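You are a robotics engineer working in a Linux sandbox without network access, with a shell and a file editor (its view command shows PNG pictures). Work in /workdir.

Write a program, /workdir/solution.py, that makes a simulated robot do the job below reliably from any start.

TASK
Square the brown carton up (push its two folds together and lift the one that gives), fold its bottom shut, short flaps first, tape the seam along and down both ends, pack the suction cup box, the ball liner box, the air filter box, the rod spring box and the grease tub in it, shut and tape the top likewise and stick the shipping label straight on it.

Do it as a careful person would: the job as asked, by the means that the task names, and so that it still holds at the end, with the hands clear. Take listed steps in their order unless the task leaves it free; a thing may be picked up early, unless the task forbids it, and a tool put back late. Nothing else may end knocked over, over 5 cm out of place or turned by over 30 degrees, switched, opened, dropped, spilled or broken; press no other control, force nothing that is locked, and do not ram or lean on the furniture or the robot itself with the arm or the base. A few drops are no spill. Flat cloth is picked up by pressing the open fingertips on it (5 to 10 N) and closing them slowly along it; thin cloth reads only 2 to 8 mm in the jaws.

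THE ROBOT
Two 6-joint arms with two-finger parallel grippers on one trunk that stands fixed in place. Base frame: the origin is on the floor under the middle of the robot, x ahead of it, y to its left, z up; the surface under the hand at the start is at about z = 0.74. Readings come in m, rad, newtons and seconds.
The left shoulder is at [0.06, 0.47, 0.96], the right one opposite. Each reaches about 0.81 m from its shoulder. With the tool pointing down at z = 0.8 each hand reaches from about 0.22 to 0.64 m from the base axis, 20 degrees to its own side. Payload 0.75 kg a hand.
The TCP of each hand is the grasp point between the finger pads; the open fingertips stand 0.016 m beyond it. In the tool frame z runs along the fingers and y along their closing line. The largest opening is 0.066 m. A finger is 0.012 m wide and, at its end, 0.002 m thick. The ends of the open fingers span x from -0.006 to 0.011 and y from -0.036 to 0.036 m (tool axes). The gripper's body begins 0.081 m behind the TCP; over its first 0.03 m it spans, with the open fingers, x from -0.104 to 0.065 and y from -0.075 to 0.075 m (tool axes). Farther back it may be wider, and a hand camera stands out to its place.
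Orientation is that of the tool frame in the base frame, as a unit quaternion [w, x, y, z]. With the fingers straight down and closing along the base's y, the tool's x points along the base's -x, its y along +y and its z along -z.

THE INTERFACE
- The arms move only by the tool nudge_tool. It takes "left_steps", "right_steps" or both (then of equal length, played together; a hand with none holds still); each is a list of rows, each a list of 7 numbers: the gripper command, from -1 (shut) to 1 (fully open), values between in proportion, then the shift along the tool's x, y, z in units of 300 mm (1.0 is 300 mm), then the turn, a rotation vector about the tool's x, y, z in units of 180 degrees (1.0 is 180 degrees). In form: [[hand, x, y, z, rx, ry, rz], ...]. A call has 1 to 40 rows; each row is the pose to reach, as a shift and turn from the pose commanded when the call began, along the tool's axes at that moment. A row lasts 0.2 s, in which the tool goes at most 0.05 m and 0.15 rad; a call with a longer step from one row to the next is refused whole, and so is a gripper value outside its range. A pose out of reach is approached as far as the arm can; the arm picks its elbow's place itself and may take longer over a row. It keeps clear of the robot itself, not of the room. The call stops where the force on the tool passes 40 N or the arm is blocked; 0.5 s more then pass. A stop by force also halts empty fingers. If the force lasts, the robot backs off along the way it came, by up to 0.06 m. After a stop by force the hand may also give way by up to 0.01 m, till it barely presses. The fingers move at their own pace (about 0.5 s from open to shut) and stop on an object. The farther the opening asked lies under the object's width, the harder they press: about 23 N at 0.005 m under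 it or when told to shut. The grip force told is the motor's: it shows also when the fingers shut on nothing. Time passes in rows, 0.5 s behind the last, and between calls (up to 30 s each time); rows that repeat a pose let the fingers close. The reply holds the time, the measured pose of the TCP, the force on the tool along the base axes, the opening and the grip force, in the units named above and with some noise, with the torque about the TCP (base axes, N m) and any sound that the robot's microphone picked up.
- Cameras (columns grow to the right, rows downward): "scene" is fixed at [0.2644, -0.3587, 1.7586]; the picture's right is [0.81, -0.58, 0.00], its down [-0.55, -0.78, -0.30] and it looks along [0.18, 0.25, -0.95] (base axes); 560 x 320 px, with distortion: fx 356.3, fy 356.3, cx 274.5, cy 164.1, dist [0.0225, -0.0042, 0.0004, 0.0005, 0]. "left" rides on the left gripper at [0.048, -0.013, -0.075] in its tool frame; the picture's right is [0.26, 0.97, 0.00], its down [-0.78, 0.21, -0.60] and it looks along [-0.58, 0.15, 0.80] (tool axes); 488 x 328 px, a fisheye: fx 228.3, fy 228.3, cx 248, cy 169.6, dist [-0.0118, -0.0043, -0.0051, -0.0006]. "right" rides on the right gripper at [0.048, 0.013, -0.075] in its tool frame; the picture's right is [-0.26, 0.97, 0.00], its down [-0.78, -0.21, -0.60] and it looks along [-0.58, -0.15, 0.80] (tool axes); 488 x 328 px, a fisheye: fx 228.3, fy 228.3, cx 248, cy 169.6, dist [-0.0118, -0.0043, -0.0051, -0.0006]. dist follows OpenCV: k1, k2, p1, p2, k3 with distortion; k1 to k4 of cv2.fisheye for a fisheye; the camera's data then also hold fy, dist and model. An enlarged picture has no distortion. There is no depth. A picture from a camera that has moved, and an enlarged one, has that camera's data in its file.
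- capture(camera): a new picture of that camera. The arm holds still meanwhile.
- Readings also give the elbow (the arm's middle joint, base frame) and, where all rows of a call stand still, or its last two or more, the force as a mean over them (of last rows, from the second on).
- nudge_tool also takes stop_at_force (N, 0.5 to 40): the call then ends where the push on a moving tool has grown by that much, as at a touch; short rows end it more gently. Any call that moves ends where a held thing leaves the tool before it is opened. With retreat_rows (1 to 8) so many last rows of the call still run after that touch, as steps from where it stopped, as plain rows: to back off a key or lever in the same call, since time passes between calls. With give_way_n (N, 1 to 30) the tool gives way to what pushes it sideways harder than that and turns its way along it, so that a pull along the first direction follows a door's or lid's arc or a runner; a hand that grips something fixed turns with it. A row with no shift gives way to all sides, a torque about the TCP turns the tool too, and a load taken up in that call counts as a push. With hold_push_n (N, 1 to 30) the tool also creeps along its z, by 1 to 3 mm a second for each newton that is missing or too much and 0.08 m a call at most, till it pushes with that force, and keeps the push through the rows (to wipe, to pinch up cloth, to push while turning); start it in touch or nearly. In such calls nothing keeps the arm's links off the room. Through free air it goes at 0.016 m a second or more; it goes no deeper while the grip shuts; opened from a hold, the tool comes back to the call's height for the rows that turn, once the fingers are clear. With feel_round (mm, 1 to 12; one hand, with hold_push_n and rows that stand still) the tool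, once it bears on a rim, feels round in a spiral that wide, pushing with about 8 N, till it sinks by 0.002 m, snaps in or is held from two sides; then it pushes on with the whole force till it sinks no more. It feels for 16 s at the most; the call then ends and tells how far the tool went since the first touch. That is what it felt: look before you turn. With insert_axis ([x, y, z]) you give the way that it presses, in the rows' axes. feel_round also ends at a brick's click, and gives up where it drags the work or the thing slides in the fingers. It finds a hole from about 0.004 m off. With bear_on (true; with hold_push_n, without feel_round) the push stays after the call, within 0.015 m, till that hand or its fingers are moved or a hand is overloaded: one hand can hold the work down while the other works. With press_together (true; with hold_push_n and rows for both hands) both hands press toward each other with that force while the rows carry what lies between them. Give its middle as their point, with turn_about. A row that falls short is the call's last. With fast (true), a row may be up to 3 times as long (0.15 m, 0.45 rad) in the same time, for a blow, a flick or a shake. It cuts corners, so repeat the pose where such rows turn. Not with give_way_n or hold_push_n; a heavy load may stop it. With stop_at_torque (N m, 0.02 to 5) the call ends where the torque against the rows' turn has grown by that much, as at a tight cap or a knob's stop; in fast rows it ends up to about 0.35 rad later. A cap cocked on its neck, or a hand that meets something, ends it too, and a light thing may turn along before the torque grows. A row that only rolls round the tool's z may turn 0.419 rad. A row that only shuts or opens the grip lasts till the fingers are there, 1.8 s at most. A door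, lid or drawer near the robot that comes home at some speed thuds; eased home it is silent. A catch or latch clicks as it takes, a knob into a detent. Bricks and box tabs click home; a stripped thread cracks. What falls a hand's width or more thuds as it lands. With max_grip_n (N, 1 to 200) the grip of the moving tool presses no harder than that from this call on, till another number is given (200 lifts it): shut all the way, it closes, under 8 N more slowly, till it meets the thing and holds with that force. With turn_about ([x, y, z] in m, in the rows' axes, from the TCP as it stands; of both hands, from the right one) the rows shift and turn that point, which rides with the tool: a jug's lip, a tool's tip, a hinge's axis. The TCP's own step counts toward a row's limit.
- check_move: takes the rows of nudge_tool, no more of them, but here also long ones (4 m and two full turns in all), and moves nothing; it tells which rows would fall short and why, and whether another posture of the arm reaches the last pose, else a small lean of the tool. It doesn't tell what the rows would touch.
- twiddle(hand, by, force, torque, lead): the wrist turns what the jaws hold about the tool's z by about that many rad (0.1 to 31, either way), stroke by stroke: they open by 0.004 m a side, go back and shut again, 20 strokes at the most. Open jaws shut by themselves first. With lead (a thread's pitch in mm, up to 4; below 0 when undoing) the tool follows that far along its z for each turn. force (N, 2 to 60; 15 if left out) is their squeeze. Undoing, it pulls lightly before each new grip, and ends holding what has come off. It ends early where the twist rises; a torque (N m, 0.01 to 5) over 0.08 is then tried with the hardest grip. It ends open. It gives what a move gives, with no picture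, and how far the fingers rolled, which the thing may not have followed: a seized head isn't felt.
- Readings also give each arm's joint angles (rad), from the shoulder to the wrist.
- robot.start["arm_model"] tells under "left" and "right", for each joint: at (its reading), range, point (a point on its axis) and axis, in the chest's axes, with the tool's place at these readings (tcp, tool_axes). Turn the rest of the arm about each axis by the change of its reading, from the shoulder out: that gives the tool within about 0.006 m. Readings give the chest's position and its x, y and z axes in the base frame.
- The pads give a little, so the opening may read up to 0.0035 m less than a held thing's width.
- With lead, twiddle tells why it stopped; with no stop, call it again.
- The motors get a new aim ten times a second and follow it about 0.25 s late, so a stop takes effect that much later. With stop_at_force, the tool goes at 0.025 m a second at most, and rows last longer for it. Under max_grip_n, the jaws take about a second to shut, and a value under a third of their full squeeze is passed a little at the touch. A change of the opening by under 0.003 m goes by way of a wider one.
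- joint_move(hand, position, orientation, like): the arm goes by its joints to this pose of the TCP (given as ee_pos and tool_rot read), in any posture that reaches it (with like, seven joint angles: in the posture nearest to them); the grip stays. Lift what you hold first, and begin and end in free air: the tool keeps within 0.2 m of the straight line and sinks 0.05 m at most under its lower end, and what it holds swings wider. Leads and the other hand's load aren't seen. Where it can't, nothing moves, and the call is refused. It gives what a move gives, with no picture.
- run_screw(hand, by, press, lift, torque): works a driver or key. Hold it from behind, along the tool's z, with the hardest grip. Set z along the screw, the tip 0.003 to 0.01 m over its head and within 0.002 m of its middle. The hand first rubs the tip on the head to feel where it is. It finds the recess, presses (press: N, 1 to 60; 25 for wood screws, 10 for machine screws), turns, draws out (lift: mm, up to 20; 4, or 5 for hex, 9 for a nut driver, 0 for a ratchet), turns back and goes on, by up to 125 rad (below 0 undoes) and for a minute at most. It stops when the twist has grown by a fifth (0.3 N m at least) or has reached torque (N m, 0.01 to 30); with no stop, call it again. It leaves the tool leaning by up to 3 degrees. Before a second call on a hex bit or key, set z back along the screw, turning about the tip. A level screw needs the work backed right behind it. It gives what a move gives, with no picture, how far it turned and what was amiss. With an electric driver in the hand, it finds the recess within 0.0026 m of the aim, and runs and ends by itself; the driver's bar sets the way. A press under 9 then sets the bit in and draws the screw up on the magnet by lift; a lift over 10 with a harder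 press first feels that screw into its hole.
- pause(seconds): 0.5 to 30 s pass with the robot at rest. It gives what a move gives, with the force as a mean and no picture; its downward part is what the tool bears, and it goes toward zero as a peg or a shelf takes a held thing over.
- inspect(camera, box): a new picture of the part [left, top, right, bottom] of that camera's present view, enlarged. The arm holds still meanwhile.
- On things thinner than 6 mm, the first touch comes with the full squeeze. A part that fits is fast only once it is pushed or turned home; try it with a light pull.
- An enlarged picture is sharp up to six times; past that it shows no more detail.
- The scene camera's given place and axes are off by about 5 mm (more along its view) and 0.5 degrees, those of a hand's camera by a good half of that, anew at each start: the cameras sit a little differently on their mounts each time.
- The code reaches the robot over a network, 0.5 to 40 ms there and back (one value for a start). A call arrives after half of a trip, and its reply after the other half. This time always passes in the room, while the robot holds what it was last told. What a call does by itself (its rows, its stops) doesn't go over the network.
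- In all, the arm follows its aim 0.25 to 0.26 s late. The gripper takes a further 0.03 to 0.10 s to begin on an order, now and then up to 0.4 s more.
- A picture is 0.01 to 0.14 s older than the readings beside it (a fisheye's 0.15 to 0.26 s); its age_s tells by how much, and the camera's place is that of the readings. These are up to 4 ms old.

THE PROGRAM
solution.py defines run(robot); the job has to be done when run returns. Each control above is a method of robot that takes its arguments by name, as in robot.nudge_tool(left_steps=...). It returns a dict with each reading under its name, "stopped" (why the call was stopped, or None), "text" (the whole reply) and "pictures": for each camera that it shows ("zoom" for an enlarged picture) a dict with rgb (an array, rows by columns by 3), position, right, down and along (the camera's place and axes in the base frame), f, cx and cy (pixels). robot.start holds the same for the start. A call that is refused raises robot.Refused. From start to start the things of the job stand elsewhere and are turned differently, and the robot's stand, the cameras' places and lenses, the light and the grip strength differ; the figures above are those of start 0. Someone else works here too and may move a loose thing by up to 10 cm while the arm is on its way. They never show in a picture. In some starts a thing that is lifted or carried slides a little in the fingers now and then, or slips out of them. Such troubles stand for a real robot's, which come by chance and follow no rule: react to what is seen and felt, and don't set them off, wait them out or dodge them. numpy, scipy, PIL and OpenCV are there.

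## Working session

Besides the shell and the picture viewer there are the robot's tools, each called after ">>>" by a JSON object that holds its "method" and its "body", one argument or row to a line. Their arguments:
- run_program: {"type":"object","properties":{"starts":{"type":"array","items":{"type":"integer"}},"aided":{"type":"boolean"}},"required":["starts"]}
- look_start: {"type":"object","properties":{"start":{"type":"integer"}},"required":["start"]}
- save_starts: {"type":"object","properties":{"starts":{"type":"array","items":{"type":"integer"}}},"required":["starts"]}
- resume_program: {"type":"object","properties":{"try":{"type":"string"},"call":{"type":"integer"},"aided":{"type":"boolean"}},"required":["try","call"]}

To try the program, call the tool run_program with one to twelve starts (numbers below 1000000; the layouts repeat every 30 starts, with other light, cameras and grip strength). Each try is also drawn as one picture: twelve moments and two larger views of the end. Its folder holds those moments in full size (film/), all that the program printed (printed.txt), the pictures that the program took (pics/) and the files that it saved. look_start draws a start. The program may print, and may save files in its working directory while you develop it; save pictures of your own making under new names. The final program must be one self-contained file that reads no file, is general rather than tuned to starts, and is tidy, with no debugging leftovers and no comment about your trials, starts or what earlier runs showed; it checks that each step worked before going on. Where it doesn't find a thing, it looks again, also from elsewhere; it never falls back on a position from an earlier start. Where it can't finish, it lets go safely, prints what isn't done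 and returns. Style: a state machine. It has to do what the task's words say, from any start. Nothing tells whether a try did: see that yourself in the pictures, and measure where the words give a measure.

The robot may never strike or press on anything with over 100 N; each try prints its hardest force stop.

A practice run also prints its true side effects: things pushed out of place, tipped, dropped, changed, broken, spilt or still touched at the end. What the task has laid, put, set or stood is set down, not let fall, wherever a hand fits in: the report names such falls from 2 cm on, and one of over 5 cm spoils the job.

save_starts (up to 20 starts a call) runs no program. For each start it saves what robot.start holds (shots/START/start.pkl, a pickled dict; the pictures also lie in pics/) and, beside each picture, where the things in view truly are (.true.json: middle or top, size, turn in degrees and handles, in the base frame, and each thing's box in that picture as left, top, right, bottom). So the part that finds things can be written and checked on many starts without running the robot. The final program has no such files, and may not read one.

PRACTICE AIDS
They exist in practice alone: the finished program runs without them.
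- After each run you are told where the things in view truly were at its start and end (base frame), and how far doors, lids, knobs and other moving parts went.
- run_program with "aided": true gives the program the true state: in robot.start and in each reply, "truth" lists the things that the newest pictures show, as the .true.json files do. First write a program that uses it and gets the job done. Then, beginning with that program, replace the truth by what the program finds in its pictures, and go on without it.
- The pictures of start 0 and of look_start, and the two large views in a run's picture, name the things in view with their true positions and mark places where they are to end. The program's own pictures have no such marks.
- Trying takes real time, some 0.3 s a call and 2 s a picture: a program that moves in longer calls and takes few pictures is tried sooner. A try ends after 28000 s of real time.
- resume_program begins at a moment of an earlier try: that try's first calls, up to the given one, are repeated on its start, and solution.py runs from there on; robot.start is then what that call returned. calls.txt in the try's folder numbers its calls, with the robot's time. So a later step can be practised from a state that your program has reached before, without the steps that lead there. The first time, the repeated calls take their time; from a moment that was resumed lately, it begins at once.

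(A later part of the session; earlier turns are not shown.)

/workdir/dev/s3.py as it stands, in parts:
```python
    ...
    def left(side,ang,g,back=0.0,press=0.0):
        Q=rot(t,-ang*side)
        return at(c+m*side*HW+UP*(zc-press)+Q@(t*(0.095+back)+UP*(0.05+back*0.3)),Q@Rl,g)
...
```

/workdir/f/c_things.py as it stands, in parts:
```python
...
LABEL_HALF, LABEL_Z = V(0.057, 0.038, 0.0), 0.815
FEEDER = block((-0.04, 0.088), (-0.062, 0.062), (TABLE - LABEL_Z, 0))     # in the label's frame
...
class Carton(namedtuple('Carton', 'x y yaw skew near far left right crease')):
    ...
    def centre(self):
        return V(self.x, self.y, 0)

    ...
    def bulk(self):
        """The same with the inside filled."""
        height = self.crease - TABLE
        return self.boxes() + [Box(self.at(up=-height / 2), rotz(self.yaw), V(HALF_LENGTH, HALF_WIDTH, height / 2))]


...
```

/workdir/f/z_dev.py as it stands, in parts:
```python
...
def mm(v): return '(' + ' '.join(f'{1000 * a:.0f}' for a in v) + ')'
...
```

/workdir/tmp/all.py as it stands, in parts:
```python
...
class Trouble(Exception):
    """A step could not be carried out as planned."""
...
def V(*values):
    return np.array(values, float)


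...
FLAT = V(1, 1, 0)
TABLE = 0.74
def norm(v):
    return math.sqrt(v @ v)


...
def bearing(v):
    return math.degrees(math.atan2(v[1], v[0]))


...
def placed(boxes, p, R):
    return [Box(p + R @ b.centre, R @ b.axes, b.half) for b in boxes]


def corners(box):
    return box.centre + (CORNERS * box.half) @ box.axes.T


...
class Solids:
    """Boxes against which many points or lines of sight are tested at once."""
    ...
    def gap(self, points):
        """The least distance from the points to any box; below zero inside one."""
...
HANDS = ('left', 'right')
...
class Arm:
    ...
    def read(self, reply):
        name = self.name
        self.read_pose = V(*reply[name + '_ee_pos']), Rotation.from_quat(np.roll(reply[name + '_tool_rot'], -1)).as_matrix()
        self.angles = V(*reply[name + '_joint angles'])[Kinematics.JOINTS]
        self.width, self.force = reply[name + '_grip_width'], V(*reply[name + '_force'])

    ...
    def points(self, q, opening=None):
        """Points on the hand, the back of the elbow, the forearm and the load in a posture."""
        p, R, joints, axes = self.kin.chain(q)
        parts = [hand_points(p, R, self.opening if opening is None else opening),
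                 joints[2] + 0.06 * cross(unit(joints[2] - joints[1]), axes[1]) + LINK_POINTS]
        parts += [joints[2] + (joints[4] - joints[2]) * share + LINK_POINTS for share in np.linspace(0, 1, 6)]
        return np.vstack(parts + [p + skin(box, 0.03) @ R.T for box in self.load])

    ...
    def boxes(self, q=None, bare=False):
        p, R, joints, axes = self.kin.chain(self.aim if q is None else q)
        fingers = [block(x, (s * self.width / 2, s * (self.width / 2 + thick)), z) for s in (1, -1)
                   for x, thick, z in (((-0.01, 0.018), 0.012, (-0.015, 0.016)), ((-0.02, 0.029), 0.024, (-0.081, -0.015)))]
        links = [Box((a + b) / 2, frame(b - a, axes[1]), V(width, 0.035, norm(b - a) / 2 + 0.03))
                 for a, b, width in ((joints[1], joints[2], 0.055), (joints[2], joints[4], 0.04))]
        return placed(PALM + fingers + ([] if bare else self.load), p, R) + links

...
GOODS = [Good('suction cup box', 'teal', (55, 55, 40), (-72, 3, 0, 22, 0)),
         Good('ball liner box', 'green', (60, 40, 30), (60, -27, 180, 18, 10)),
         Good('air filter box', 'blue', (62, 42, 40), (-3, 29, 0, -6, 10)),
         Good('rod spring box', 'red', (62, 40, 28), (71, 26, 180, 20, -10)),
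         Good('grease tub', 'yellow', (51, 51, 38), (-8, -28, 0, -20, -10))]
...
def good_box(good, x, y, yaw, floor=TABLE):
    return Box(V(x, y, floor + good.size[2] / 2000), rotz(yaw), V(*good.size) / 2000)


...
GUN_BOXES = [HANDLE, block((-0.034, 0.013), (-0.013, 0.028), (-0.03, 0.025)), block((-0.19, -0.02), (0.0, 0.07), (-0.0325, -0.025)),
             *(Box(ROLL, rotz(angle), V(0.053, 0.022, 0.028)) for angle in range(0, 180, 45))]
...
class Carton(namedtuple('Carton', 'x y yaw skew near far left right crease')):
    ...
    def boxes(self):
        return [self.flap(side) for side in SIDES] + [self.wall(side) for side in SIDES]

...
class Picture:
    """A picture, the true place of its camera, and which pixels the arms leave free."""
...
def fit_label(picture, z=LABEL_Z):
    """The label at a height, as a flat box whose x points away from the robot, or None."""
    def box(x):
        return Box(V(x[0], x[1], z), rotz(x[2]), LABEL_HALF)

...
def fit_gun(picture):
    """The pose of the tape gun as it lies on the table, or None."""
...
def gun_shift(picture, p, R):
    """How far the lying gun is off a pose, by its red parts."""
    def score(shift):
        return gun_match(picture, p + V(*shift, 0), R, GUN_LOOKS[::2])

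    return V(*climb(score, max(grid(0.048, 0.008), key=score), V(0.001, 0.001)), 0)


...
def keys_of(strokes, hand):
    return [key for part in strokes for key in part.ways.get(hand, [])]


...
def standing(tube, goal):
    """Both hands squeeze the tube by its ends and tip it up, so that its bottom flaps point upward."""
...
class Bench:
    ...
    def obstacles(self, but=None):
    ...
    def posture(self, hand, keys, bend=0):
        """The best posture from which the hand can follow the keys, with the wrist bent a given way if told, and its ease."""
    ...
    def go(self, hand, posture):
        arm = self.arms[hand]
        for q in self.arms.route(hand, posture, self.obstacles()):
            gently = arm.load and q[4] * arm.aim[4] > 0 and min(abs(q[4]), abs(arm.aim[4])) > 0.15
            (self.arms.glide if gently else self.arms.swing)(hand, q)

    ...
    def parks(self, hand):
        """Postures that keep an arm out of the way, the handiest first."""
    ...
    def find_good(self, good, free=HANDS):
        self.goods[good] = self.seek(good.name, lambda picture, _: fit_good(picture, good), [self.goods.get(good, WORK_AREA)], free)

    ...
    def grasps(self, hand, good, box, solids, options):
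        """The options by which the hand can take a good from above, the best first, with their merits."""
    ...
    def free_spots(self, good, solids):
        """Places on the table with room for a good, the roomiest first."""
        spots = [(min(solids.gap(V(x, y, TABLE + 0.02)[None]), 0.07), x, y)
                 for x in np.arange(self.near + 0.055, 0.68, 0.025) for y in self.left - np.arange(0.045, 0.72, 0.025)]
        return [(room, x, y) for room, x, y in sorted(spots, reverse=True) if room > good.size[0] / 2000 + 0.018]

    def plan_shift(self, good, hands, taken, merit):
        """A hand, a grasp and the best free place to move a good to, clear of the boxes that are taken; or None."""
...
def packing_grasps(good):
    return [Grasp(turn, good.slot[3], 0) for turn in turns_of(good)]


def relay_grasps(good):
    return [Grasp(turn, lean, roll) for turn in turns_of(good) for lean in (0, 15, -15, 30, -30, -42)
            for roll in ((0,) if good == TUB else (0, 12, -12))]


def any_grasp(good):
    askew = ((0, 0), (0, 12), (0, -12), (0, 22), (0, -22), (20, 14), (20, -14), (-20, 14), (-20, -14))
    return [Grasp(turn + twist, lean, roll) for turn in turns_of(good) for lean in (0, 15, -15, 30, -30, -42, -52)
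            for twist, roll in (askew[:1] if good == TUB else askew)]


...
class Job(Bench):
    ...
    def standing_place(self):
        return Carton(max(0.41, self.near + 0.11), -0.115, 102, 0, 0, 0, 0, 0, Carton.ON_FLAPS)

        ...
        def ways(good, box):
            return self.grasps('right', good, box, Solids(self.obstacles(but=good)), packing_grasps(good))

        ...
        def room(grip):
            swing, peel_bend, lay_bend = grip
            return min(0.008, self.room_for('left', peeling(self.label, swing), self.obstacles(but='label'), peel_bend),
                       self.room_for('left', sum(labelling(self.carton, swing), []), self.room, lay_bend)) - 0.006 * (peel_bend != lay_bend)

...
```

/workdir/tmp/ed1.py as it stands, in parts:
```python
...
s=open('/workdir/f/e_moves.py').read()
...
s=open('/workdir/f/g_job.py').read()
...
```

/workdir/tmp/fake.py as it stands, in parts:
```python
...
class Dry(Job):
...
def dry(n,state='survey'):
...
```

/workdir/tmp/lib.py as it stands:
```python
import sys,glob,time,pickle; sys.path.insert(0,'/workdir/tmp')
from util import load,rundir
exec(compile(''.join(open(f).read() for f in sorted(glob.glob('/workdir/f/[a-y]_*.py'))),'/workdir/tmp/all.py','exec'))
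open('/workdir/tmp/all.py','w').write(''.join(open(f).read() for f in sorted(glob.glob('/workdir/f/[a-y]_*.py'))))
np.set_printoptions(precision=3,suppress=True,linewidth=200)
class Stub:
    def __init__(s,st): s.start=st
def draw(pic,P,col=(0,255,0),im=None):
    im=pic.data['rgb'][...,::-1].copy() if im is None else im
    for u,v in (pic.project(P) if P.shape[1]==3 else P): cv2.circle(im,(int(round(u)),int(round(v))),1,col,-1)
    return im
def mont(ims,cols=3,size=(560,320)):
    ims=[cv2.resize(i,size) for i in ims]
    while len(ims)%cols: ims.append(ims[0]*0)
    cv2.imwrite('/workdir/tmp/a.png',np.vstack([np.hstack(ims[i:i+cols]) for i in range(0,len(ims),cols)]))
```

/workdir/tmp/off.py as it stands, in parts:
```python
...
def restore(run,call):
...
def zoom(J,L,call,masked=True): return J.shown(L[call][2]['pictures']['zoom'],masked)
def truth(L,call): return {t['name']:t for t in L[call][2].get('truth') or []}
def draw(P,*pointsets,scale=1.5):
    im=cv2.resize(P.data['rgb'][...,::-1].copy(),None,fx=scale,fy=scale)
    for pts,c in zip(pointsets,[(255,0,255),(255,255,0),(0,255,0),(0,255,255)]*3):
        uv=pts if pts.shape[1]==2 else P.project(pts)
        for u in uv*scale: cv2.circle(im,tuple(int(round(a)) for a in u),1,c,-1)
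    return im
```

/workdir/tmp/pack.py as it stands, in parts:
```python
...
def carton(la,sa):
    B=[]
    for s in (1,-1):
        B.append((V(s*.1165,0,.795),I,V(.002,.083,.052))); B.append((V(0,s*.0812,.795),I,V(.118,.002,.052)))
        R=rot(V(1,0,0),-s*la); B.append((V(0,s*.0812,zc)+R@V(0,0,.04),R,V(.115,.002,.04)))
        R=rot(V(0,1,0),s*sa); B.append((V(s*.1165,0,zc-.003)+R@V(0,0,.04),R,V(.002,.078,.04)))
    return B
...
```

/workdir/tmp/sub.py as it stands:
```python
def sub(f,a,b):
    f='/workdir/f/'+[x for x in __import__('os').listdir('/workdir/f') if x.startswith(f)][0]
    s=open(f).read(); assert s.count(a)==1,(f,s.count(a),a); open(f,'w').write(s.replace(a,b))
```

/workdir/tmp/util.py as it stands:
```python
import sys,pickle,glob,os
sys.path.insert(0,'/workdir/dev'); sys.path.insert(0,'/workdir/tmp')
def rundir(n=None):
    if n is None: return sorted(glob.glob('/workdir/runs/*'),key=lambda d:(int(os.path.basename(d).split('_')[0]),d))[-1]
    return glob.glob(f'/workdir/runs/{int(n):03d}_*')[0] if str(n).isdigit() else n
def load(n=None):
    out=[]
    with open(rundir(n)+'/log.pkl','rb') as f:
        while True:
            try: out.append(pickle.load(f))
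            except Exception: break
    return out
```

```bash
cd /workdir; tail -4 tmp/fa.txt | cut -c1-200; cat > tmp/h1.py <<'E'
from fake import *
for n in (1,2,22):
    J=dry(n); good=GOODS[len(J.packed)]; box=J.goods[good]
    print(good.name, box.centre, bearing(box.axes[:,0]), 'label',J.label.centre, 'carton',J.carton[:3])
    solids=Solids(J.obstacles(but=good))
    ws=J.grasps('left',good,box,solids,any_grasp(good)); print(len(ws),ws[:4])
    things=J.obstacles(but=good)
    spots=J.free_spots(good,Solids([t for t in things if t is not J.room[1]]))
    sp=[(round(r,3),round(x,3),round(y,3),round(norm((J.arms.left.kin.shoulder-V(x,y,0))*FLAT),2),round(norm((J.arms.right.kin.shoulder-V(x,y,0))*FLAT),2)) for r,x,y in spots]
    print([s for s in sp if s[4]<0.70 and s[3]<0.75][:20])
E
cd tmp; python3 h1.py 2>&1 | cut -c1-900
```

```text
--- 14 The carton is packed, taped and labelled.
   t 1156 teal:l0/0 blue:l0/0 yellow:r-15/0 slide[3 8]0 way(0, 55) way(0, 55) teal:l0/0 green:l0/0 blue:l0/0 red:l0/0 way(0, 55) way(0, 55) lab(0, -1, -1) | cpu {'make_room': 6, 'pack': 6} 26
    fold_leftT.room.l=-1 tapeT.room.r=-0
--- 15 
--- 1 pack: there is no way to bring the rod spring box over
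Not done: the job stopped at "pack" on the carton's top.
   t 724 blue:l-15/0 slide[0 0]-5 way(0, 55) way(0, 55) teal:l0/0 green:l0/0 blue:l0/0 | cpu {'pack': 5} 16
    square_up.goods.l=-9
rod spring box [0.538 0.034 0.754] 82.0 label [0.642 0.089 0.815] carton (0.41, -0.155, 128)
0 []
[(0.07, np.float64(0.59), np.float64(-0.025), 0.73, 0.69), (0.07, np.float64(0.59), np.float64(-0.05), 0.74, 0.68), (0.07, np.float64(0.565), np.float64(-0.025), 0.71, 0.67), (0.07, np.float64(0.565), np.float64(-0.05), 0.72, 0.66), (0.07, np.float64(0.565), np.float64(-0.075), 0.74, 0.64), (0.07, np.float64(0.54), np.float64(0.025), 0.65, 0.69), (0.07, np.float64(0.54), np.float64(-0.0), 0.67, 0.67), (0.07, np.float64(0.54), np.float64(-0.025), 0.69, 0.65), (0.07, np.float64(0.54), np.float64(-0.05), 0.71, 0.64), (0.07, np.float64(0.515), np.float64(0.05), 0.62, 0.69), (0.07, np.float64(0.515), np.float64(0.025), 0.64, 0.67), (0.07, np.float64(0.515), np.float64(-0.0), 0.65, 0.65), (0.07, np.float64(0.515), np.float64(-0.025), 0.67, 0.64), (0.07, np.float64(0.49), np.float64(0.05), 0.6, 0.67), (0.07, np.float64(0.49), np.float64(0.025), 0.62, 0.66), (0.07, np.float64(0.49), np.float64(-
--- 2 pack: there is no way to bring the air filter box over
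Not done: the job stopped at "pack" on the carton's top.
   t 654 teal:l0/0 yellow:l-15/0 slide[-3  0]0 way(0, 55) way(0, 55) teal:l0/0 green:l0/0 | cpu {'make_room': 7, 'pack': 4} 18
    square_up.goods.l=-9
air filter box [0.531 0.077 0.76 ] 12.0 label [0.69  0.14  0.815] carton (np.float64(0.43000000000000016), -0.155, 128)
20 [(np.float64(0.29015749351032893), Grasp(turn=180, lean=0, roll=12)), (np.float64(0.29015749351032893), Grasp(turn=0, lean=0, roll=-12)), (np.float64(0.0005780130960254537), Grasp(turn=180, lean=0, roll=22)), (np.float64(0.0005780130960199026), Grasp(turn=0, lean=0, roll=-22))]
[(0.07, np.float64(0.585), np.float64(-0.03), 0.73, 0.69), (0.07, np.float64(0.585), np.float64(-0.055), 0.74, 0.67), (0.07, np.float64(0.56), np.float64(-0.005), 0.69, 0.68), (0.07, np.float64(0.56), np.float64(-0.03), 0.71, 0.67), (0.07, np.float64(0.56), np.float64(-0.055), 0.73, 0.65), (0.07, np.float64(0.535), np.float64(0.02), 0.65, 0.68), (0.07, np.float64(0.535), np.float64(-0.005), 0.67, 0.66), (0.07, np.float64(0.535), np.float64(-0.03), 0.69, 0.65), (0.07, np.float64(0.51), np.float64(0.045), 0.62, 0.68), (0.07, np.float64(0.51), np.float64(0.02), 0.64, 0.67), (0.07, np.float64(0.51), np.float64(-0.005), 0.65, 0.65), (0.07, np.float64(0.385), np.float64(0.07), 0.52, 0.63), (0.068, np.float64(0.485), np.float64(0.02), 0.62, 0.65), (0.067, np.float64(0.385), np.float64(0.045), 0.54, 0.61), (0.067, np.float64(0.485), np.float64(0.045), 0.6, 0.67), (0.066, np.float64(0.46), np.flo
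--- 22 pack: there is no way to bring the rod spring box over
Not done: the job stopped at "pack" on the carton's top.
   t 695 teal:l0/0 slide[0 6]0 way(0, 55) way(0, 55) teal:l15/0 green:l0/0 blue:l0/0 | cpu {'make_room': 4, 'pack': 5} 17
    stand_up.gun.r=-6
rod spring box [ 0.585 -0.018  0.754] 177.0 label [0.624 0.109 0.815] carton (0.41, -0.155, 128)
0 []
[(0.07, np.float64(0.6), np.float64(-0.035), 0.74, 0.69), (0.07, np.float64(0.575), np.float64(-0.035), 0.72, 0.67), (0.07, np.float64(0.575), np.float64(-0.06), 0.74, 0.66), (0.07, np.float64(0.55), np.float64(-0.035), 0.7, 0.66), (0.07, np.float64(0.55), np.float64(-0.06), 0.72, 0.64), (0.07, np.float64(0.55), np.float64(-0.085), 0.74, 0.62), (0.07, np.float64(0.525), np.float64(0.04), 0.63, 0.69), (0.07, np.float64(0.525), np.float64(0.015), 0.65, 0.67), (0.07, np.float64(0.525), np.float64(-0.01), 0.67, 0.65), (0.07, np.float64(0.525), np.float64(-0.035), 0.69, 0.64), (0.07, np.float64(0.5), np.float64(-0.01), 0.65, 0.64), (0.07, np.float64(0.35), np.float64(0.14), 0.44, 0.68), (0.07, np.float64(0.35), np.float64(0.115), 0.46, 0.65), (0.07, np.float64(0.35), np.float64(0.09), 0.48, 0.63), (0.07, np.float64(0.35), np.float64(0.065), 0.5, 0.61), (0.07, np.float64(0.35), np.float64(0.04
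```

```bash
cd /workdir; cat tmp/sub.py; python3 - <<'E'
import sys; sys.path.insert(0,'tmp')
from sub import sub
sub('f_',"[self.label._replace(half=LABEL_HALF + 0.004)] * (but != 'label')","[self.label] * (but != 'label')")
sub('g_',"""            solids = Solids(self.room + placed([FEEDER], *self.label[:2]) + [self.label] + packing.bulk() + [
                self.goods[other] for other in GOODS[GOODS.index(good) + 1:]])
""","""            feeder = [part._replace(half=part.half + 0.003) for part in placed([FEEDER], *self.label[:2]) + [self.label]]
            solids = Solids(self.room + feeder + packing.bulk() + [self.goods[other] for other in GOODS[GOODS.index(good) + 1:]])
""")
sub('g_',"""        good = GOODS[len(self.packed)]
        for _ in range(3):
            self.find_good(good)
            if found := ways(good, self.goods[good]):
                break
            way = self.plan_shift(good, ['left'], [], lambda good, box: (ways(good, box) or [[None]])[0][0])
            if not way:
""","""        def relays(good, box):
            return len(self.grasps('left', good, box, Solids(self.obstacles(but=good)), relay_grasps(good))) / 30 or None

        good = GOODS[len(self.packed)]
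        for _ in range(4):
            self.find_good(good)
            if found := ways(good, self.goods[good]):
                break
            way = self.plan_shift(good, ['left'], [], lambda good, box: (ways(good, box) or [[None]])[0][0]) or \\
                self.plan_shift(good, HANDS, [], relays)
            if not way:
""")
sub('g_',"""            self.go('left', self.parks('left')[0])
        else:
            raise Trouble(f'the {good.name} is still""","""            self.go(way[0], self.parks(way[0])[0])
        else:
            raise Trouble(f'the {good.name} is still""")
E
(python3 tmp/fake.py 1 2 15 > tmp/fa.txt 2>&1 &) ; python3 tmp/fake.py 22 4 18 > tmp/fb.txt 2>&1; sleep 25; cat tmp/fa.txt tmp/fb.txt | cut -c1-260; git diff --no-index f_070/c_things.py f/c_things.py | grep FEEDER
```

```text
def sub(f,a,b):
    f='/workdir/f/'+[x for x in __import__('os').listdir('/workdir/f') if x.startswith(f)][0]
    s=open(f).read(); assert s.count(a)==1,(f,s.count(a),a); open(f,'w').write(s.replace(a,b))
--- 1 pack: there is no way to bring the rod spring box over
Not done: the job stopped at "pack" on the carton's top.
   t 724 blue:l-15/0 slide[0 0]-5 way(0, 55) way(0, 55) teal:l0/0 green:l0/0 blue:l0/0 | cpu {'pack': 5} 16
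    square_up.goods.l=-9
--- 2 pack: the air filter box is still out of reach
Not done: the job stopped at "pack" on the carton's top.
   t 735 teal:l0/0 yellow:l-15/0 slide[-3  0]0 way(0, 55) way(0, 55) teal:l0/0 green:l0/0 blue:l0/12 blue:l0/0 blue:l0/0 blue:l0/0 | cpu {'make_room': 7, 'pack': 16} 31
    square_up.goods.l=-9
--- 15 --- 22 pack: there is no way to bring the rod spring box over
Not done: the job stopped at "pack" on the carton's top.
   t 695 teal:l0/0 slide[0 6]0 way(0, 55) way(0, 55) teal:l15/0 green:l0/0 blue:l0/0 | cpu {'make_room': 4, 'pack': 5} 17
    stand_up.gun.r=-6
--- 4 make_room: there is no way to move the rod spring box
Not done: the job stopped at "make_room" on the carton's bottom.
   t 185 teal:l0/0 yellow:r-42/0 | cpu {'make_room': 6} 9
--- 18 stand_up: there is no free way for the right hand
Not done: the job stopped at "stand_up" on the carton's bottom.
   t 203 slide[-2  2]0 | cpu {} 6
    square_up.goods.l=-9bash: git: command not found
```

```bash
cd /workdir; grep FEEDER f_070/c_things.py; cat tmp/fa.txt | tail -3 | cut -c1-200; cat > tmp/h1.py <<'E'
from fake import *
def top(J,name,extra=[]):
    im=np.full((700,900,3),255,np.uint8)
    def uv(p): return (int(450-(p[1]+0.1)*900),int(700-(p[0]-0.1)*900))
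    for b in J.obstacles()+extra:
        if b.centre[2]+b.half[2]<0.745: continue
        c=corners(b); h=cv2.convexHull(np.array([uv(p) for p in c])); cv2.polylines(im,[h],True,(0,0,0),1)
    for g,b in J.goods.items(): cv2.putText(im,g.tint,uv(b.centre),0,0.4,(0,0,255))
    cv2.putText(im,name,(10,20),0,0.7,(0,0,0))
    return im
ims=[]
for n in (1,2,22,4):
    J=dry(n); ims.append(top(J,str(n)))
    good=GOODS[3] if n!=2 else GOODS[2]; box=J.goods[good]
    things=J.obstacles(but=good)
    for nm,S in (('all',things),('nolabel',[t for t in things if t is not J.label]),('room',J.room)):
        print(nm,[ (h,len(J.grasps(h,good,box,Solids(S),any_grasp(good)))) for h in HANDS])
mont(ims,2,(720,560))
E
cd tmp; python3 h1.py 2>&1 | cut -c1-200
```

```text
FEEDER = block((-0.034, 0.088), (-0.06, 0.06), (TABLE - LABEL_Z, 0))    # in the label's frame
   t 735 teal:l0/0 yellow:l-15/0 slide[-3  0]0 way(0, 55) way(0, 55) teal:l0/0 green:l0/0 blue:l0/12 blue:l0/0 blue:l0/0 blue:l0/0 | cpu {'make_room': 7, 'pack': 16} 31
    square_up.goods.l=-9
--- 15 
--- 1 pack: there is no way to bring the rod spring box over
Not done: the job stopped at "pack" on the carton's top.
   t 724 blue:l-15/0 slide[0 0]-5 way(0, 55) way(0, 55) teal:l0/0 green:l0/0 blue:l0/0 | cpu {'make_room': 4, 'pack': 7} 22
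    square_up.goods.l=-9
all [('left', 0), ('right', 0)]
nolabel [('left', 0), ('right', 0)]
room [('left', 0), ('right', 0)]
--- 2 pack: the air filter box is still out of reach
Not done: the job stopped at "pack" on the carton's top.
   t 735 teal:l0/0 yellow:l-15/0 slide[-3  0]0 way(0, 55) way(0, 55) teal:l0/0 green:l0/0 blue:l0/12 blue:l0/0 blue:l0/0 blue:l0/0 | cpu {'make_room': 10, 'pack': 22} 42
    square_up.goods.l=-9
all [('left', 81), ('right', 0)]
nolabel [('left', 81), ('right', 0)]
room [('left', 81), ('right', 0)]
--- 22 pack: there is no way to bring the rod spring box over
Not done: the job stopped at "pack" on the carton's top.
   t 695 teal:l0/0 slide[0 6]0 way(0, 55) way(0, 55) teal:l15/0 green:l0/0 blue:l0/0 | cpu {'make_room': 6, 'pack': 7} 23
    stand_up.gun.r=-6
all [('left', 0), ('right', 0)]
nolabel [('left', 0), ('right', 0)]
room [('left', 0), ('right', 0)]
--- 4 make_room: there is no way to move the rod spring box
Not done: the job stopped at "make_room" on the carton's bottom.
   t 185 teal:l0/0 yellow:r-42/0 | cpu {'make_room': 8} 12
all [('left', 4), ('right', 0)]
nolabel [('left', 4), ('right', 0)]
room [('left', 5), ('right', 0)]
```

View /workdir/tmp/a.png

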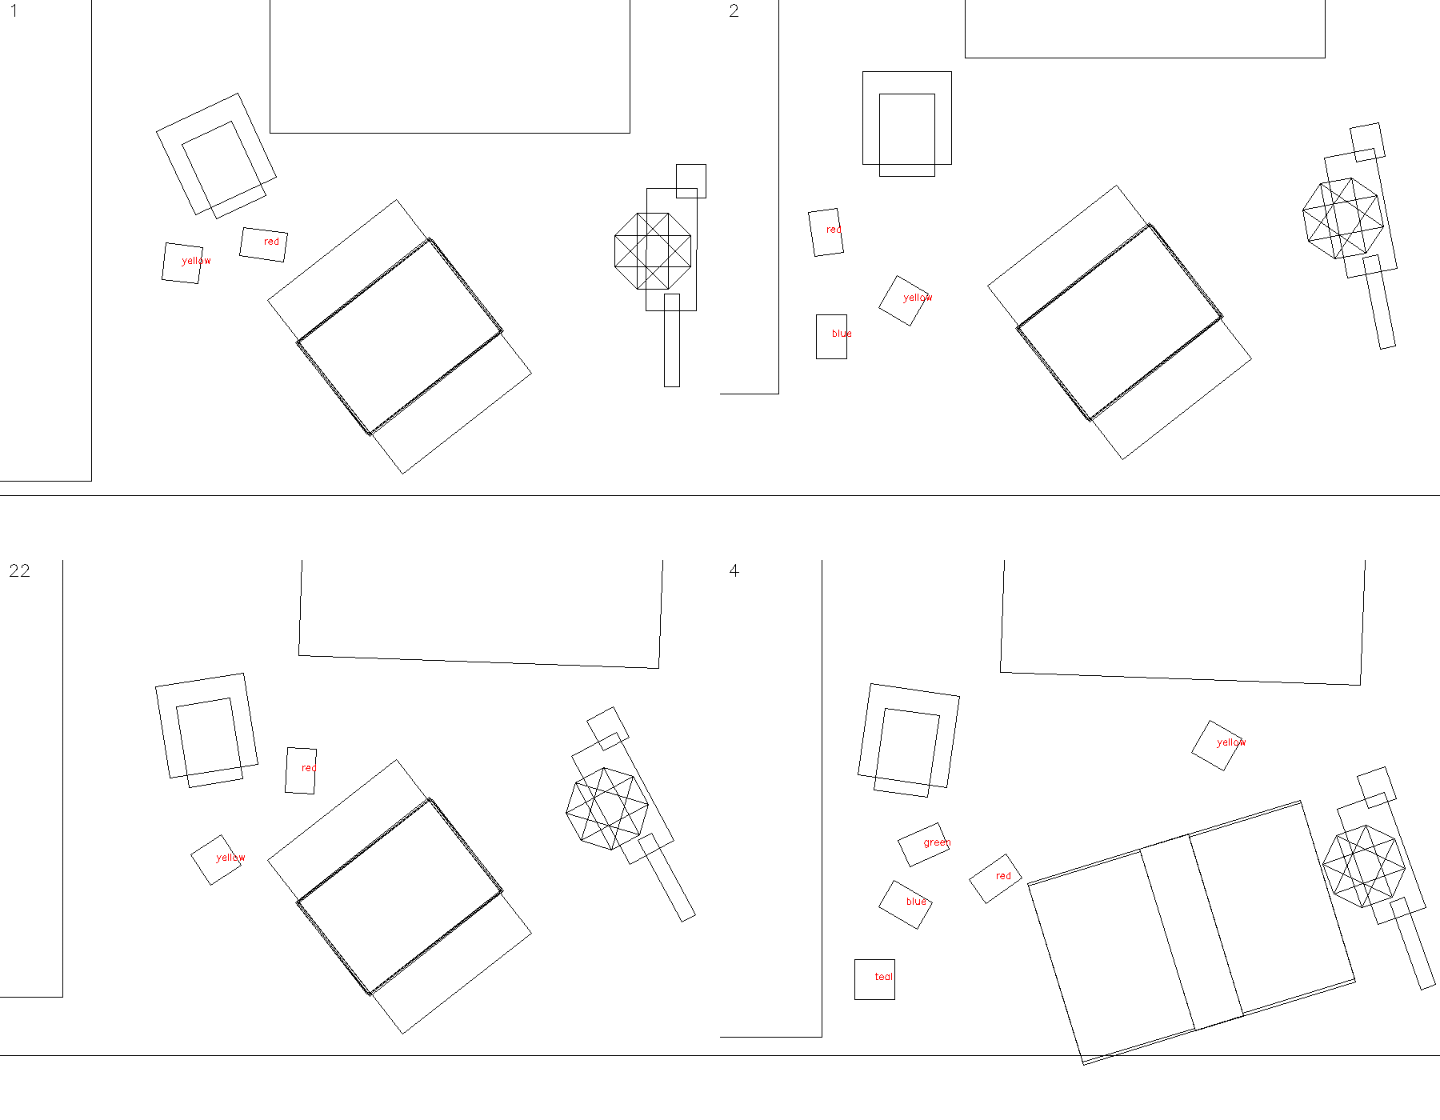

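```bash
cd /workdir; diff f_070/f_bench.py f/f_bench.py | grep -v '^---' | sed -n '1,200p' | grep -n -i -A6 'grasp' | head -80; diff f_070/b_arms.py f/b_arms.py | head -60
```

```text
49:>             if (hand, good, grasp) in self.spoilt and box is self.goods.get(good):
50->                 continue
51-253c267
52-<                 if gap > 0.003:
53->                 if gap > 0.004:
54-263,264c277,279
55-<         if self.has_moved(hand, good.tint, good_shape(good, box)):
--
59:>         key = good_key(box, grasp)
60-266c281
61-<         self.arms.move(0.05, hold=1, **{hand: key})
62->         self.arms.move(0.05, hold=1, **{hand: [raised(key, 0.036), key]})
63-267a283
64:>             self.spoilt.add((hand, good, grasp))
65-274c290
66-<         self.arms.move(0.1, **{hand: raised(key[:2], 0.07)})
67->         self.arms.move(0.1, **{hand: raised(key, 0.07)})
258a259,262
>     def limit_grip(self, hand, force):
>         arm = self[hand]
>         self.call([hand], 'nudge_tool', max_grip_n=force, **{hand + '_steps': arm.rows([(arm.told, arm.opening, arm.aim)] * 3)})
> 
266c270
<         """Go to a posture along the straight line between the joint angles, in shorter steps where the robot declines."""
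---
>         """Go to a posture along the straight line between the joint angles, by other steps where the robot declines one."""
280c284
<                 if step < 0.5 or not trouble.__cause__:
---
>                 if not trouble.__cause__ or (n == count and step < 0.5):
282,283c286,289
<                 return self.swing(hand, posture, step / 2)
<             arm.told, arm.aim = (p, R), q
---
>                 if n == count:
>                     self.swing(hand, posture, step / 2)
>             else:
>                 arm.told, arm.aim = (p, R), q
299c305
<             return arm.kin.slack(q) > 0 and solids.gap(arm.points(q)) > wanted
---
>             return arm.kin.slack(q) > 0 and q[1] > min(-0.85, posture[1], arm.aim[1]) - 0.01 and solids.gap(arm.points(q)) > wanted
```

```bash
cd /workdir; python3 - <<'E'
import sys; sys.path.insert(0,'tmp')
from sub import sub
sub('f_',"if gap > 0.004:","if gap > 0.003:")
E
pkill -f fake.py; (timeout 100 python3 tmp/fake.py 1 2 15 > tmp/fa.txt 2>&1 &) ; python3 tmp/fake.py 22 4 18 > tmp/fb.txt 2>&1; sleep 25; cat tmp/fa.txt tmp/fb.txt | cut -c1-260
```

```text
--- 1 The carton is packed, taped and labelled.
   t 1182 blue:l-15/0 red:l15/-12 slide[0 0]-5 way(0, 55) way(0, 55) teal:l0/0 green:l0/0 blue:l0/0 red:l0/0 yellow:l-15/0 way(0, 55) way(0, 55) lab(40, 1, 1) | cpu {'make_room': 6, 'tape': 4, 'pack': 11} 34
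    square_up.goods.l=-9 fold_leftT.room.l=-1 tapeT.room.r=-0 take_labelT.feeder.l=2
--- 2 pack: the air filter box is still out of reach
Not done: the job stopped at "pack" on the carton's top.
   t 713 teal:l0/0 slide[-3  0]0 way(0, 55) way(0, 55) teal:l0/0 green:l0/0 blue:l0/12 blue:l0/0 blue:l0/0 blue:l0/0 | cpu {'make_room': 7, 'pack': 23} 41
    square_up.goods.l=-9
--- 15 --- 22 The carton is packed, taped and labelled.
   t 1112 teal:l0/0 red:r30/-14 slide[0 6]0 way(0, 55) way(0, 55) teal:l15/0 green:l0/0 blue:l0/0 yellow:l-15/0 way(0, 55) way(0, 55) lab(0, -1, -1) | cpu {'show_fingers': 3, 'make_room': 7, 'tape': 4, 'pack': 8} 33
    stand_up.gun.r=-6 fold_leftT.room.l=-1 tapeT.room.r=-0
--- 4 The carton is packed, taped and labelled.
   t 1122 teal:l0/0 red:r0/12 yellow:r-42/0 slide[0 6]0 way(0, 55) way(0, 55) teal:l0/0 green:l15/0 blue:l0/0 way(0, 55) way(0, 55) lab(0, -1, -1) | cpu {'make_room': 9, 'tape': 4, 'pack': 8} 34
    stand_up.gun.r=-5 fold_leftT.room.l=-1 tapeT.room.r=-0
--- 18 stand_up: there is no free way for the right hand
Not done: the job stopped at "stand_up" on the carton's bottom.
   t 203 slide[-2  2]0 | cpu {'show_fingers': 3} 8
    square_up.goods.l=-9
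```

```bash
cd /workdir; pkill -f fake.py; cat > tmp/h2.py <<'E'
from fake import *
import faulthandler; faulthandler.dump_traceback_later(25,exit=True)
dry(15)
E
cat > tmp/h3.py <<'E'
from fake import *
J=dry(18)
h='right'; arm=J.arms[h]
goal=J.standing_place(); st=standing(J.tube,goal)
q=J.posture(h,keys_of(st,h),0)[0]
print(arm.aim,q)
for nm,B in (('room',J.room),('gun',placed(GUN_BOXES,*J.gun)),('tube',J.tube.boxes()),('left',J.arms.left.boxes())):
    print(nm,Solids(B).gap(arm.points(arm.aim)),Solids(B).gap(arm.points(q)), [round(Solids(B).gap(arm.points(q+V(0,-l,0,0,0,0))),3) for l in (0.05,0.1,0.15,0.3,0.5)])
J=dry(2); good=GOODS[2]; box=J.goods[good]
things=J.obstacles(but=good); S=Solids(things)
spots=J.free_spots(good,Solids([t for t in things if t is not J.room[1]]))
for r,x,y in spots:
    rl,rr=[norm((J.arms[n].kin.shoulder-V(x,y,0))*FLAT) for n in HANDS]
    if rr<0.69 and rl<0.75:
        R=[yaw for yaw in range(0,180,30) if J.grasps('right',good,good_box(good,x,y,yaw),S,packing_grasps(good))]
        if R: print(round(x,3),round(y,3),round(rl,2),round(rr,2),R,[[(g.lean,g.roll) for _,g in J.grasps('left',good,good_box(good,x,y,yaw),S,any_grasp(good))][:3] for yaw in R])
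E
cd tmp; (python3 h2.py > fa.txt 2>&1 &); python3 h3.py 2>&1 | cut -c1-260; cat fa.txt | head -30
```

```text
--- 18 stand_up: there is no free way for the right hand
Not done: the job stopped at "stand_up" on the carton's bottom.
   t 203 slide[-2  2]0 | cpu {} 8
    square_up.goods.l=-9
[ 1.57  -0.275  1.906  0.     1.336  0.   ] [-0.272  0.434  1.92  -1.988 -1.358  0.436]
room 0.05007535591781087 0.023080973811499206 [0.023, 0.024, 0.025, 0.029, 0.037]
gun 0.5288537355723744 0.0855002664861798 [0.102, 0.12, 0.139, 0.196, 0.267]
tube 0.26139462028734345 0.026734274471756497 [0.027, 0.035, 0.046, 0.09, 0.154]
left 0.25284744326165864 0.30142991927281376 [0.302, 0.302, 0.304, 0.312, 0.329]
--- 2 pack: the air filter box is still out of reach
Not done: the job stopped at "pack" on the carton's top.
   t 713 teal:l0/0 slide[-3  0]0 way(0, 55) way(0, 55) teal:l0/0 green:l0/0 blue:l0/12 blue:l0/0 blue:l0/0 blue:l0/0 | cpu {'make_room': 8, 'pack': 25} 43
    square_up.goods.l=-9
--- 15 Timeout (0:00:25)!
Thread 0x00007fa68ad1d780 (most recent call first):
  File "/workdir/tmp/all.py", line 133 in gap
  File "/workdir/tmp/all.py", line 446 in clear
  File "/workdir/tmp/all.py", line 449 in open_line
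  File "/workdir/tmp/all.py", line 453 in route
  File "/workdir/tmp/all.py", line 1467 in go
  File "/workdir/tmp/all.py", line 1481 in approach
  File "/workdir/tmp/all.py", line 1494 in perform
  File "/workdir/tmp/all.py", line 2172 in tape
  File "/workdir/tmp/fake.py", line 77 in g
  File "/workdir/tmp/all.py", line 1796 in run
  File "/workdir/tmp/fake.py", line 93 in dry
  File "/workdir/tmp/h2.py", line 3 in <module>
```

```bash
cd /workdir; python3 - <<'E'
import sys; sys.path.insert(0,'tmp')
from sub import sub
sub('b_',"wanted = min([0.03] + [gap - 0.003 + 0.04 * np.abs(q - end).max() for end, gap in ends])","wanted = min([0.03] + [min(gap - 0.003, 0.015) + 0.04 * np.abs(q - end).max() for end, gap in ends])")
E
cat > tmp/h3.py <<'E'
from fake import *
class Stop(Exception): pass
old=Dry.pack
def pack(s):
    if len(s.packed)==2: raise Trouble('x')
    return old(s)
Dry.pack=pack
J=dry(2); good=GOODS[2]; box=J.goods[good]
things=J.obstacles(but=good); S=Solids(things)
print(J.near,J.left,J.carton[:3],{g.tint:b.centre[:2] for g,b in J.goods.items()})
for x in np.arange(0.66,0.35,-0.015):
    row=''
    for y in np.arange(0.12,-0.3,-0.015):
        room=Solids([t for t in things if t is not J.room[1]]).gap(V(x,y,TABLE+0.02)[None])
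        R=[yaw for yaw in range(0,180,30) if room>0.035 and J.grasps('right',good,good_box(good,x,y,yaw),S,packing_grasps(good))]
        Lh=[yaw for yaw in R if J.grasps('left',good,good_box(good,x,y,yaw),S,relay_grasps(good))] if norm((J.arms.left.kin.shoulder-V(x,y,0))*FLAT)<0.75 else []
        row+='#' if room<=0.035 else ('B' if room>0.049 else 'b') if Lh else 'r' if R else '.'
    print(f'{x:.3f}',row)
E
cd tmp; python3 h3.py 2>&1 | cut -c1-260
```

```text
--- 2 pack: x
Not done: the job stopped at "pack" on the carton's top.
   t 629 teal:l0/0 slide[-3  0]0 way(0, 55) way(0, 55) teal:l0/0 green:l0/0 | cpu {'make_room': 7, 'pack': 4} 21
    square_up.goods.l=-9
0.3300000000000002 0.28999999999999987 (np.float64(0.43000000000000016), -0.155, 128) {'blue': array([0.531, 0.077]), 'red': array([0.555, 0.253]), 'yellow': array([0.532, 0.178])}
0.660 ######......................
0.645 ######.....................r
0.630 #####....................rrr
0.615 ###......................rrr
0.600 .....................##...rr
0.585 ...................#####...r
0.570 ..................#######...
0.555 .................########...
0.540 #..............###########..
0.525 #.............#############.
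0.510 #............###############
0.495 #...........################
0.480 ..........##################
0.465 .........###################
0.450 ........####################
0.435 .......#####################
0.420 .......#####################
0.405 .......#####################
0.390 ........####################
0.375 .....B...##################.
0.360 ....BBB..#################..
```

```bash
cd /workdir; python3 - <<'E'
import sys; sys.path.insert(0,'tmp')
from sub import sub
sub('f_',"""        spots = [(min(solids.gap(V(x, y, TABLE + 0.02)[None]), 0.07), x, y)
                 for x in np.arange(self.near + 0.055, 0.68, 0.025) for y in self.left - np.arange(0.045, 0.72, 0.025)]""","""        spots = [(min(solids.gap(V(x, y, TABLE + 0.02)[None]), x - self.near + 0.014, 0.07), x, y)
                 for x in np.arange(self.near + 0.038, 0.68, 0.02) for y in self.left - np.arange(0.045, 0.72, 0.022)]""")
E
(timeout 200 python3 tmp/fake.py 2 15 > tmp/fa.txt 2>&1 &) ; python3 tmp/fake.py 18 > tmp/fb.txt 2>&1; cat > tmp/h4.py <<'E'
from off import *
import time
for run in ['070_start%d'%n for n in (0,1,3,5,8,9,10,12,13,17)]:
    try: J,L=restore(run,5)
    except Exception as e: print(run,e); continue
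    txt=open(f'/workdir/runs/{run}/out.txt').read().split('\n')
    marks=[(int(l.split()[1]),l.split()[2]) for l in txt if l.startswith('== ')]
    for (lo,name),(hi,_) in zip(marks,marks[1:]):
        if name not in('take_gun',): continue
        g=None
        for k in range(lo+1,hi+1):
            if L[k][0]=='inspect':
                J,_=restore(run,k); g=fit_gun(zoom(J,L,k)) or g; t0=truth(L,k).get('red tape gun')
            if L[k][0]=='capture' and g:
                J,_=restore(run,k-1); data=L[k][2]['pictures']['right']; arm=J.arms.right
                (p0,R0),(p1,R1)=arm.read_pose,arm.pose
                P=Picture(data,R1@R0.T,p1+R1@R0.T@(data['position']-p0)-data['position'])
                t=time.time(); s=gun_shift(P,*g); t1=truth(L,k).get('red tape gun')
                print(run,k,s is not None and mm(s),'true move',t0 and t1 and mm(V(*t1['centre'])-t0['centre']),f'{time.time()-t:.1f}s'); break
E
cd tmp; python3 h4.py; cat fa.txt fb.txt | cut -c1-250
```

```text
070_start0 212 (-18 0 0) true move None 0.1s
070_start0 227 (-18 0 0) true move (0 0 0) 0.1s
070_start1 226 (6 0 0) true move None 0.1s
070_start3 322 (-20 -8 0) true move None 0.1s
070_start3 414 (1 -6 0) true move None 0.1s
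070_start5 220 (-16 -2 0) true move None 0.1s
070_start8 196 (14 11 0) true move None 0.1s
070_start8 209 (14 11 0) true move None 0.1s
070_start9 201 (2 0 0) true move None 0.1s
070_start9 549 (2 -0 0) true move None 0.1s
070_start9 640 (2 -0 0) true move None 0.1s
070_start10 213 (5 -3 0) true move None 0.1s
070_start10 605 (4 -3 0) true move None 0.1s
070_start10 629 (5 -1 0) true move (0 0 0) 0.1s
070_start10 732 (4 -2 0) true move None 0.1s
070_start12 262 (4 0 0) true move None 0.1s
070_start12 374 (2 0 0) true move None 0.1s
070_start17 240 (4 -5 0) true move None 0.1s
070_start17 580 (4 -5 0) true move None 0.1s
--- 2 The carton is packed, taped and labelled.
   t 1111 teal:l0/0 slide[-3  0]0 way(0, 55) way(0, 55) teal:l0/0 green:l0/0 blue:l0/12 red:l0/0 yellow:l-15/0 way(0, 55) way(0, 55) lab(0, -1, -1) | cpu {'make_room': 8, 'tape': 4, 'pack': 11} 35
    square_up.goods.l=-9 fold_leftT.room.l=-1 tapeT.room.r=-0
--- 15 --- 18 The carton is packed, taped and labelled.
   t 1123 slide[-2  2]0 way(0, 55) way(0, 55) teal:l0/0 green:l0/0 blue:l0/0 red:l0/0 yellow:l0/0 way(0, 55) way(0, 55) lab(30, 1, 1) | cpu {'show_fingers': 3, 'tape': 4, 'pack': 10} 30
    square_up.goods.l=-9 fold_leftT.room.l=-1 tapeT.room.r=-0 take_labelT.feeder.l=3
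```

```bash
cd /workdir; for n in 0 1 3 5 8 9 10 12 17; do echo "s$n: $(grep -h -o 'SEAT Seat([^)]*)' runs/070_start$n/out.txt | python3 -c "
import sys,re
print([[round(float(x),3) for x in re.findall(r'=(-?[\d.]+)',l)] for l in sys.stdin])") $(grep -h 'SEE tape gun' runs/070_start$n/out.txt | grep -o 'ERR ([^)]*)' | tail -2 | tr '\n' ' ')"; done; grep -n -A22 'def gun_shift' f/d_vision.py; cat tmp/fa.txt | tail -3 | cut -c1-200
```

```text
s0: [[48.0, -0.182, 0.003]] ERR (0 7) ERR (1 6) 
s1: [[50.25, -0.199, -0.008]] ERR (-7 -2) ERR (-7 -2) 
s3: [[54.375, -0.197, -0.008], [53.625, -0.198, -0.009]] ERR (-5 2) ERR (-5 3) 
s5: [[24.5, -0.166, 0.005]] 
s8: [] ERR (-10 -3) 
s9: [[52.0, -0.196, -0.008], [53.375, -0.194, -0.01], [53.625, -0.195, -0.009]] ERR (-5 2) ERR (-5 2) 
s10: [[54.25, -0.197, -0.007], [51.5, -0.198, -0.009], [53.5, -0.192, -0.01]] ERR (6 6) ERR (5 6) 
s12: [[27.25, -0.185, -0.013], [20.0, -0.191, -0.002]] ERR (-0 7) 
s17: [[46.5, -0.197, -0.009], [49.25, -0.199, -0.011]] ERR (-1 4) ERR (-1 4) 
283:def gun_shift(picture, p, R):
284-    """How far the lying gun is off a pose, by its red parts."""
285-    def score(shift):
286-        return gun_match(picture, p + V(*shift, 0), R, GUN_LOOKS[::2])
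287-
288-    return V(*climb(score, max(grid(0.048, 0.008), key=score), V(0.001, 0.001)), 0)
289-
290-
291-def box_lines(boxes, eye, hiders=None):
292-    """Points on the long edges of thin boxes that show from the eye, and the way that each edge runs."""
293-    points, runs = [], []
294-    for box in boxes:
295-        for axis, other in ((0, 2), (2, 0)):
296-            line = np.linspace(-1, 1, int(box.half[axis] / 0.004) + 3)[1:-1, None] * box.half[axis] * box.axes[:, axis]
297-            for s, t in itertools.product((1, -1), repeat=2):
298-                points.append(box.centre + line + s * box.half[1] * box.axes[:, 1] + t * box.half[other] * box.axes[:, other])
299-                runs.append(np.broadcast_to(box.axes[:, axis], line.shape))
300-    points, runs = np.vstack(points), np.vstack(runs)
301-    shown = ~Solids(hiders or boxes).hide(points, eye, -0.0004)
302-    return points[shown], runs[shown]
303-
304-
305-def flat_lines(tube):
   t 1111 teal:l0/0 slide[-3  0]0 way(0, 55) way(0, 55) teal:l0/0 green:l0/0 blue:l0/12 red:l0/0 yellow:l-15/0 way(0, 55) way(0, 55) lab(0, -1, -1) | cpu {'make_room': 8, 'tape': 4, 'pack': 11} 35
    square_up.goods.l=-9 fold_leftT.room.l=-1 tapeT.room.r=-0
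--- 15 
```

```bash
cd /workdir; pkill -f fake.py; python3 - <<'E'
import sys; sys.path.insert(0,'tmp')
from sub import sub
sub('f_',"""        if shift is not None and norm(shift) < 0.021:
            return shift / 2
        if not confirmed:
            self.doubted = place
            raise Trouble(f'the {name} has been moved')
        return np.zeros(3)
""","""        if shift is not None and norm(shift) < (0.03 if confirmed else 0.02):
            return shift * 0.65
        if not confirmed:
            self.doubted = place
            raise Trouble(f'the {name} has been moved')
        return np.zeros(3)
""")
E
cd tmp; sed -i 's/dump_traceback_later(25,exit=True)/dump_traceback_later(45,exit=True)/' h2.py; python3 h2.py 2>&1 | cut -c1-200 | head -20
```

```text
--- 15 The carton is packed, taped and labelled.
   t 1047 slide[-3 -3]5 way(0, 55) way(0, 55) teal:l-15/0 green:l0/0 red:l0/0 yellow:l15/0 way(0, 55) way(0, 55) lab(0, -1, -1) | cpu {'tape': 4, 'pack': 8} 28
    square_up.goods.l=-6 fold_leftT.room.l=-1 tapeT.room.r=-0
```

```bash
cd /workdir; grep -n -A26 'def fit_label' f/d_vision.py; grep -l 'lay_label' runs/*/out.txt; ls runs | tail -15
```

```text
233:def fit_label(picture, z=LABEL_Z):
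234-    """The label at a height, as a flat box whose x points away from the robot, or None."""
235-    def box(x):
236-        return Box(V(x[0], x[1], z), rotz(x[2]), LABEL_HALF)
237-
238-    def score(x):
239-        return picture.match('white', corners(box(x)))[0]
240-
241-    found = []
242-    for middle, area in picture.blobs('white', z):
243-        if 0.5 < area / (4 * LABEL_HALF[0] * LABEL_HALF[1]) < 1.6:
244-            yaw = max(range(-90, 90, 5), key=lambda angle: score((*middle, angle)))
245-            found.append(climb(score, (*middle, yaw), V(0.001, 0.001, 1)))
246-    best = max(found, key=score, default=None)
247-    return box(best) if found and score(best) > 0.35 else None
248-
249-
250-def gun_match(picture, p, R, looks):
251-    return sum(picture.match(tint, p + shape @ R.T)[0] for tint, shape in looks)
252-
253-
254-def roll_lines(p, R, eye):
255-    """Points on the rims and sides of the tape roll that show from the eye, and the way that each line runs."""
256-    eye, points, runs = (eye - p) @ R - ROLL, [], []
257-    ring = np.array([heading(angle) for angle in range(0, 360, 4)])
258-    for side in (1, -1):
259-        shown = ring[(ring @ eye > ROLL_RADIUS) | (side * eye[2] > 0.024)]
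runs/070_start9/out.txt
067_start5
067_start7
067_start9
068_start3
069_start3
070_start0
070_start1
070_start10
070_start12
070_start13
070_start17
070_start3
070_start5
070_start8
070_start9
```

```bash
cd /workdir; tail -32 runs/070_start9/out.txt | cut -c1-170; cat > tmp/h5.py <<'E'
from off import *
J,L=restore('070_start9',700)
k=len(L)-1
P=zoom(J,L,k,False); print(k,L[k][0],fit_label(P),fit_label(P,0.85),J.label)
cv2.imwrite('a.png',draw(P,corners(J.label),scale=2))
E
cd tmp; python3 h5.py
```

```text
  687 m L (486 139 821) lag(-1 1 1) F(-2 3 3) w30 >> TEAL(386 410 791)-90/0
  688 m L (488 137 821) lag(1 -1 1) F(-3 4 2) w30 
  689 m L (541 137 815) lag(2 -1 0) F(-2 4 2) w30 >> TEAL(387 405 771)-89/0
  690 m L (544 137 819) lag(4 -1 4) F(-8 4 7) w0 >> SHIP(591 140 823)-90/0
  691 m L (419 137 854) lag(2 -1 -1) F(3 -4 -5) w0 >> SHIP(458 140 831)-90/39 TEAL(385 412 750)-91/0
  692 m L (418 137 965) lag(1 -1 0) F(0 1 -3) w0 >> SHIP(457 140 943)-90/38 TEAL(386 410 791)-90/0
== 692 lay_label t=1178 cpu=67
  DECLINED 0.75 [ 1.093  0.388  1.712 -0.267  0.516 -1.891] [ 1.062  0.7    1.179  2.061 -0.351 -0.362]
  DECLINED 0.375 [ 1.086  0.466  1.578  0.315  0.299 -1.509] [ 1.062  0.7    1.179  2.061 -0.351 -0.362]
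  694 s L (332 -77 917) lag(2 1 1) F(-2 6 0) w0 >> SHIP(332 -92 882)39/101
  694 s L (332 -77 917) lag(2 1 1) F(-2 6 0) w0 
  694 s L (332 -77 917) lag(2 1 1) F(-2 6 0) w0 
lay_label: joint_move was refused: it found no way there; nothing moved
  695 m L (332 -78 918) lag(3 1 2) F(-2 3 1) w12 >> SHIP(332 -98 888)48/97
  696 m L (319 -50 1001) lag(0 0 -3) F(1 -1 -4) w12 >> SHIP(330 -80 975)40/122
  697 s L (331 360 1035) lag(1 -0 1) F(4 -1 2) w12 >> SHIP(339 384 1000)178/115 TEAL(385 412 750)-91/0
  698 m R (411 -505 883) lag(8 -1 10) F(2 0 -0) w62 >> SHIP(337 365 995)-169/90
  699 m R (399 -503 978) lag(3 1 4) F(0 1 -4) w62 
  701 s R (330 -461 1064) lag(-0 -1 0) F(0 -1 -3) w62 >> SHIP(341 367 995)-167/90
== 701 take_label t=1196 cpu=68
  702 SEE carton (446 -156) yaw 139 skew 2 flaps [90. 90. 90. 90.] ERR (-4 -1) -1.8 true bt90 bw92 rt90 rw88 lt90 q 0.50 cpu 0.6
  705 s R (201 -470 1065) lag(1 0 2) F(1 1 3) w62 
take_label: the label is not to be seen
  707 s R (330 -461 1062) lag(-0 -1 -2) F(-2 -0 -3) w62 >> C(450 -155 840)141
== 707 take_label t=1199 cpu=69
  708 SEE carton (446 -156) yaw 139 skew 2 flaps [90. 90. 90. 90.] ERR (-4 -1) -1.9 true bt90 bw92 rt90 rw88 lt90 q 0.50 cpu 0.6
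  711 s R (201 -471 1066) lag(1 -1 2) F(2 1 3) w62 
take_label: the label is not to be seen
  713 s R (329 -461 1061) lag(-1 -1 -3) F(-4 -2 -2) w62 
Not done: the job stopped at "take_label" on the carton's top.
== 713 end t=1203 cpu=70
TRUE (array([ 0.45 , -0.155,  0.84 ]), 140.71059313749964, 'bt90 bw92 rt90 rw88 lt90')
714 inspect None None Box(centre=array([0.585, 0.138, 0.815]), axes=array([[1., 0., 0.],
       [0., 1., 0.],
       [0., 0., 1.]]), half=array([0.057, 0.038, 0.   ]))
```

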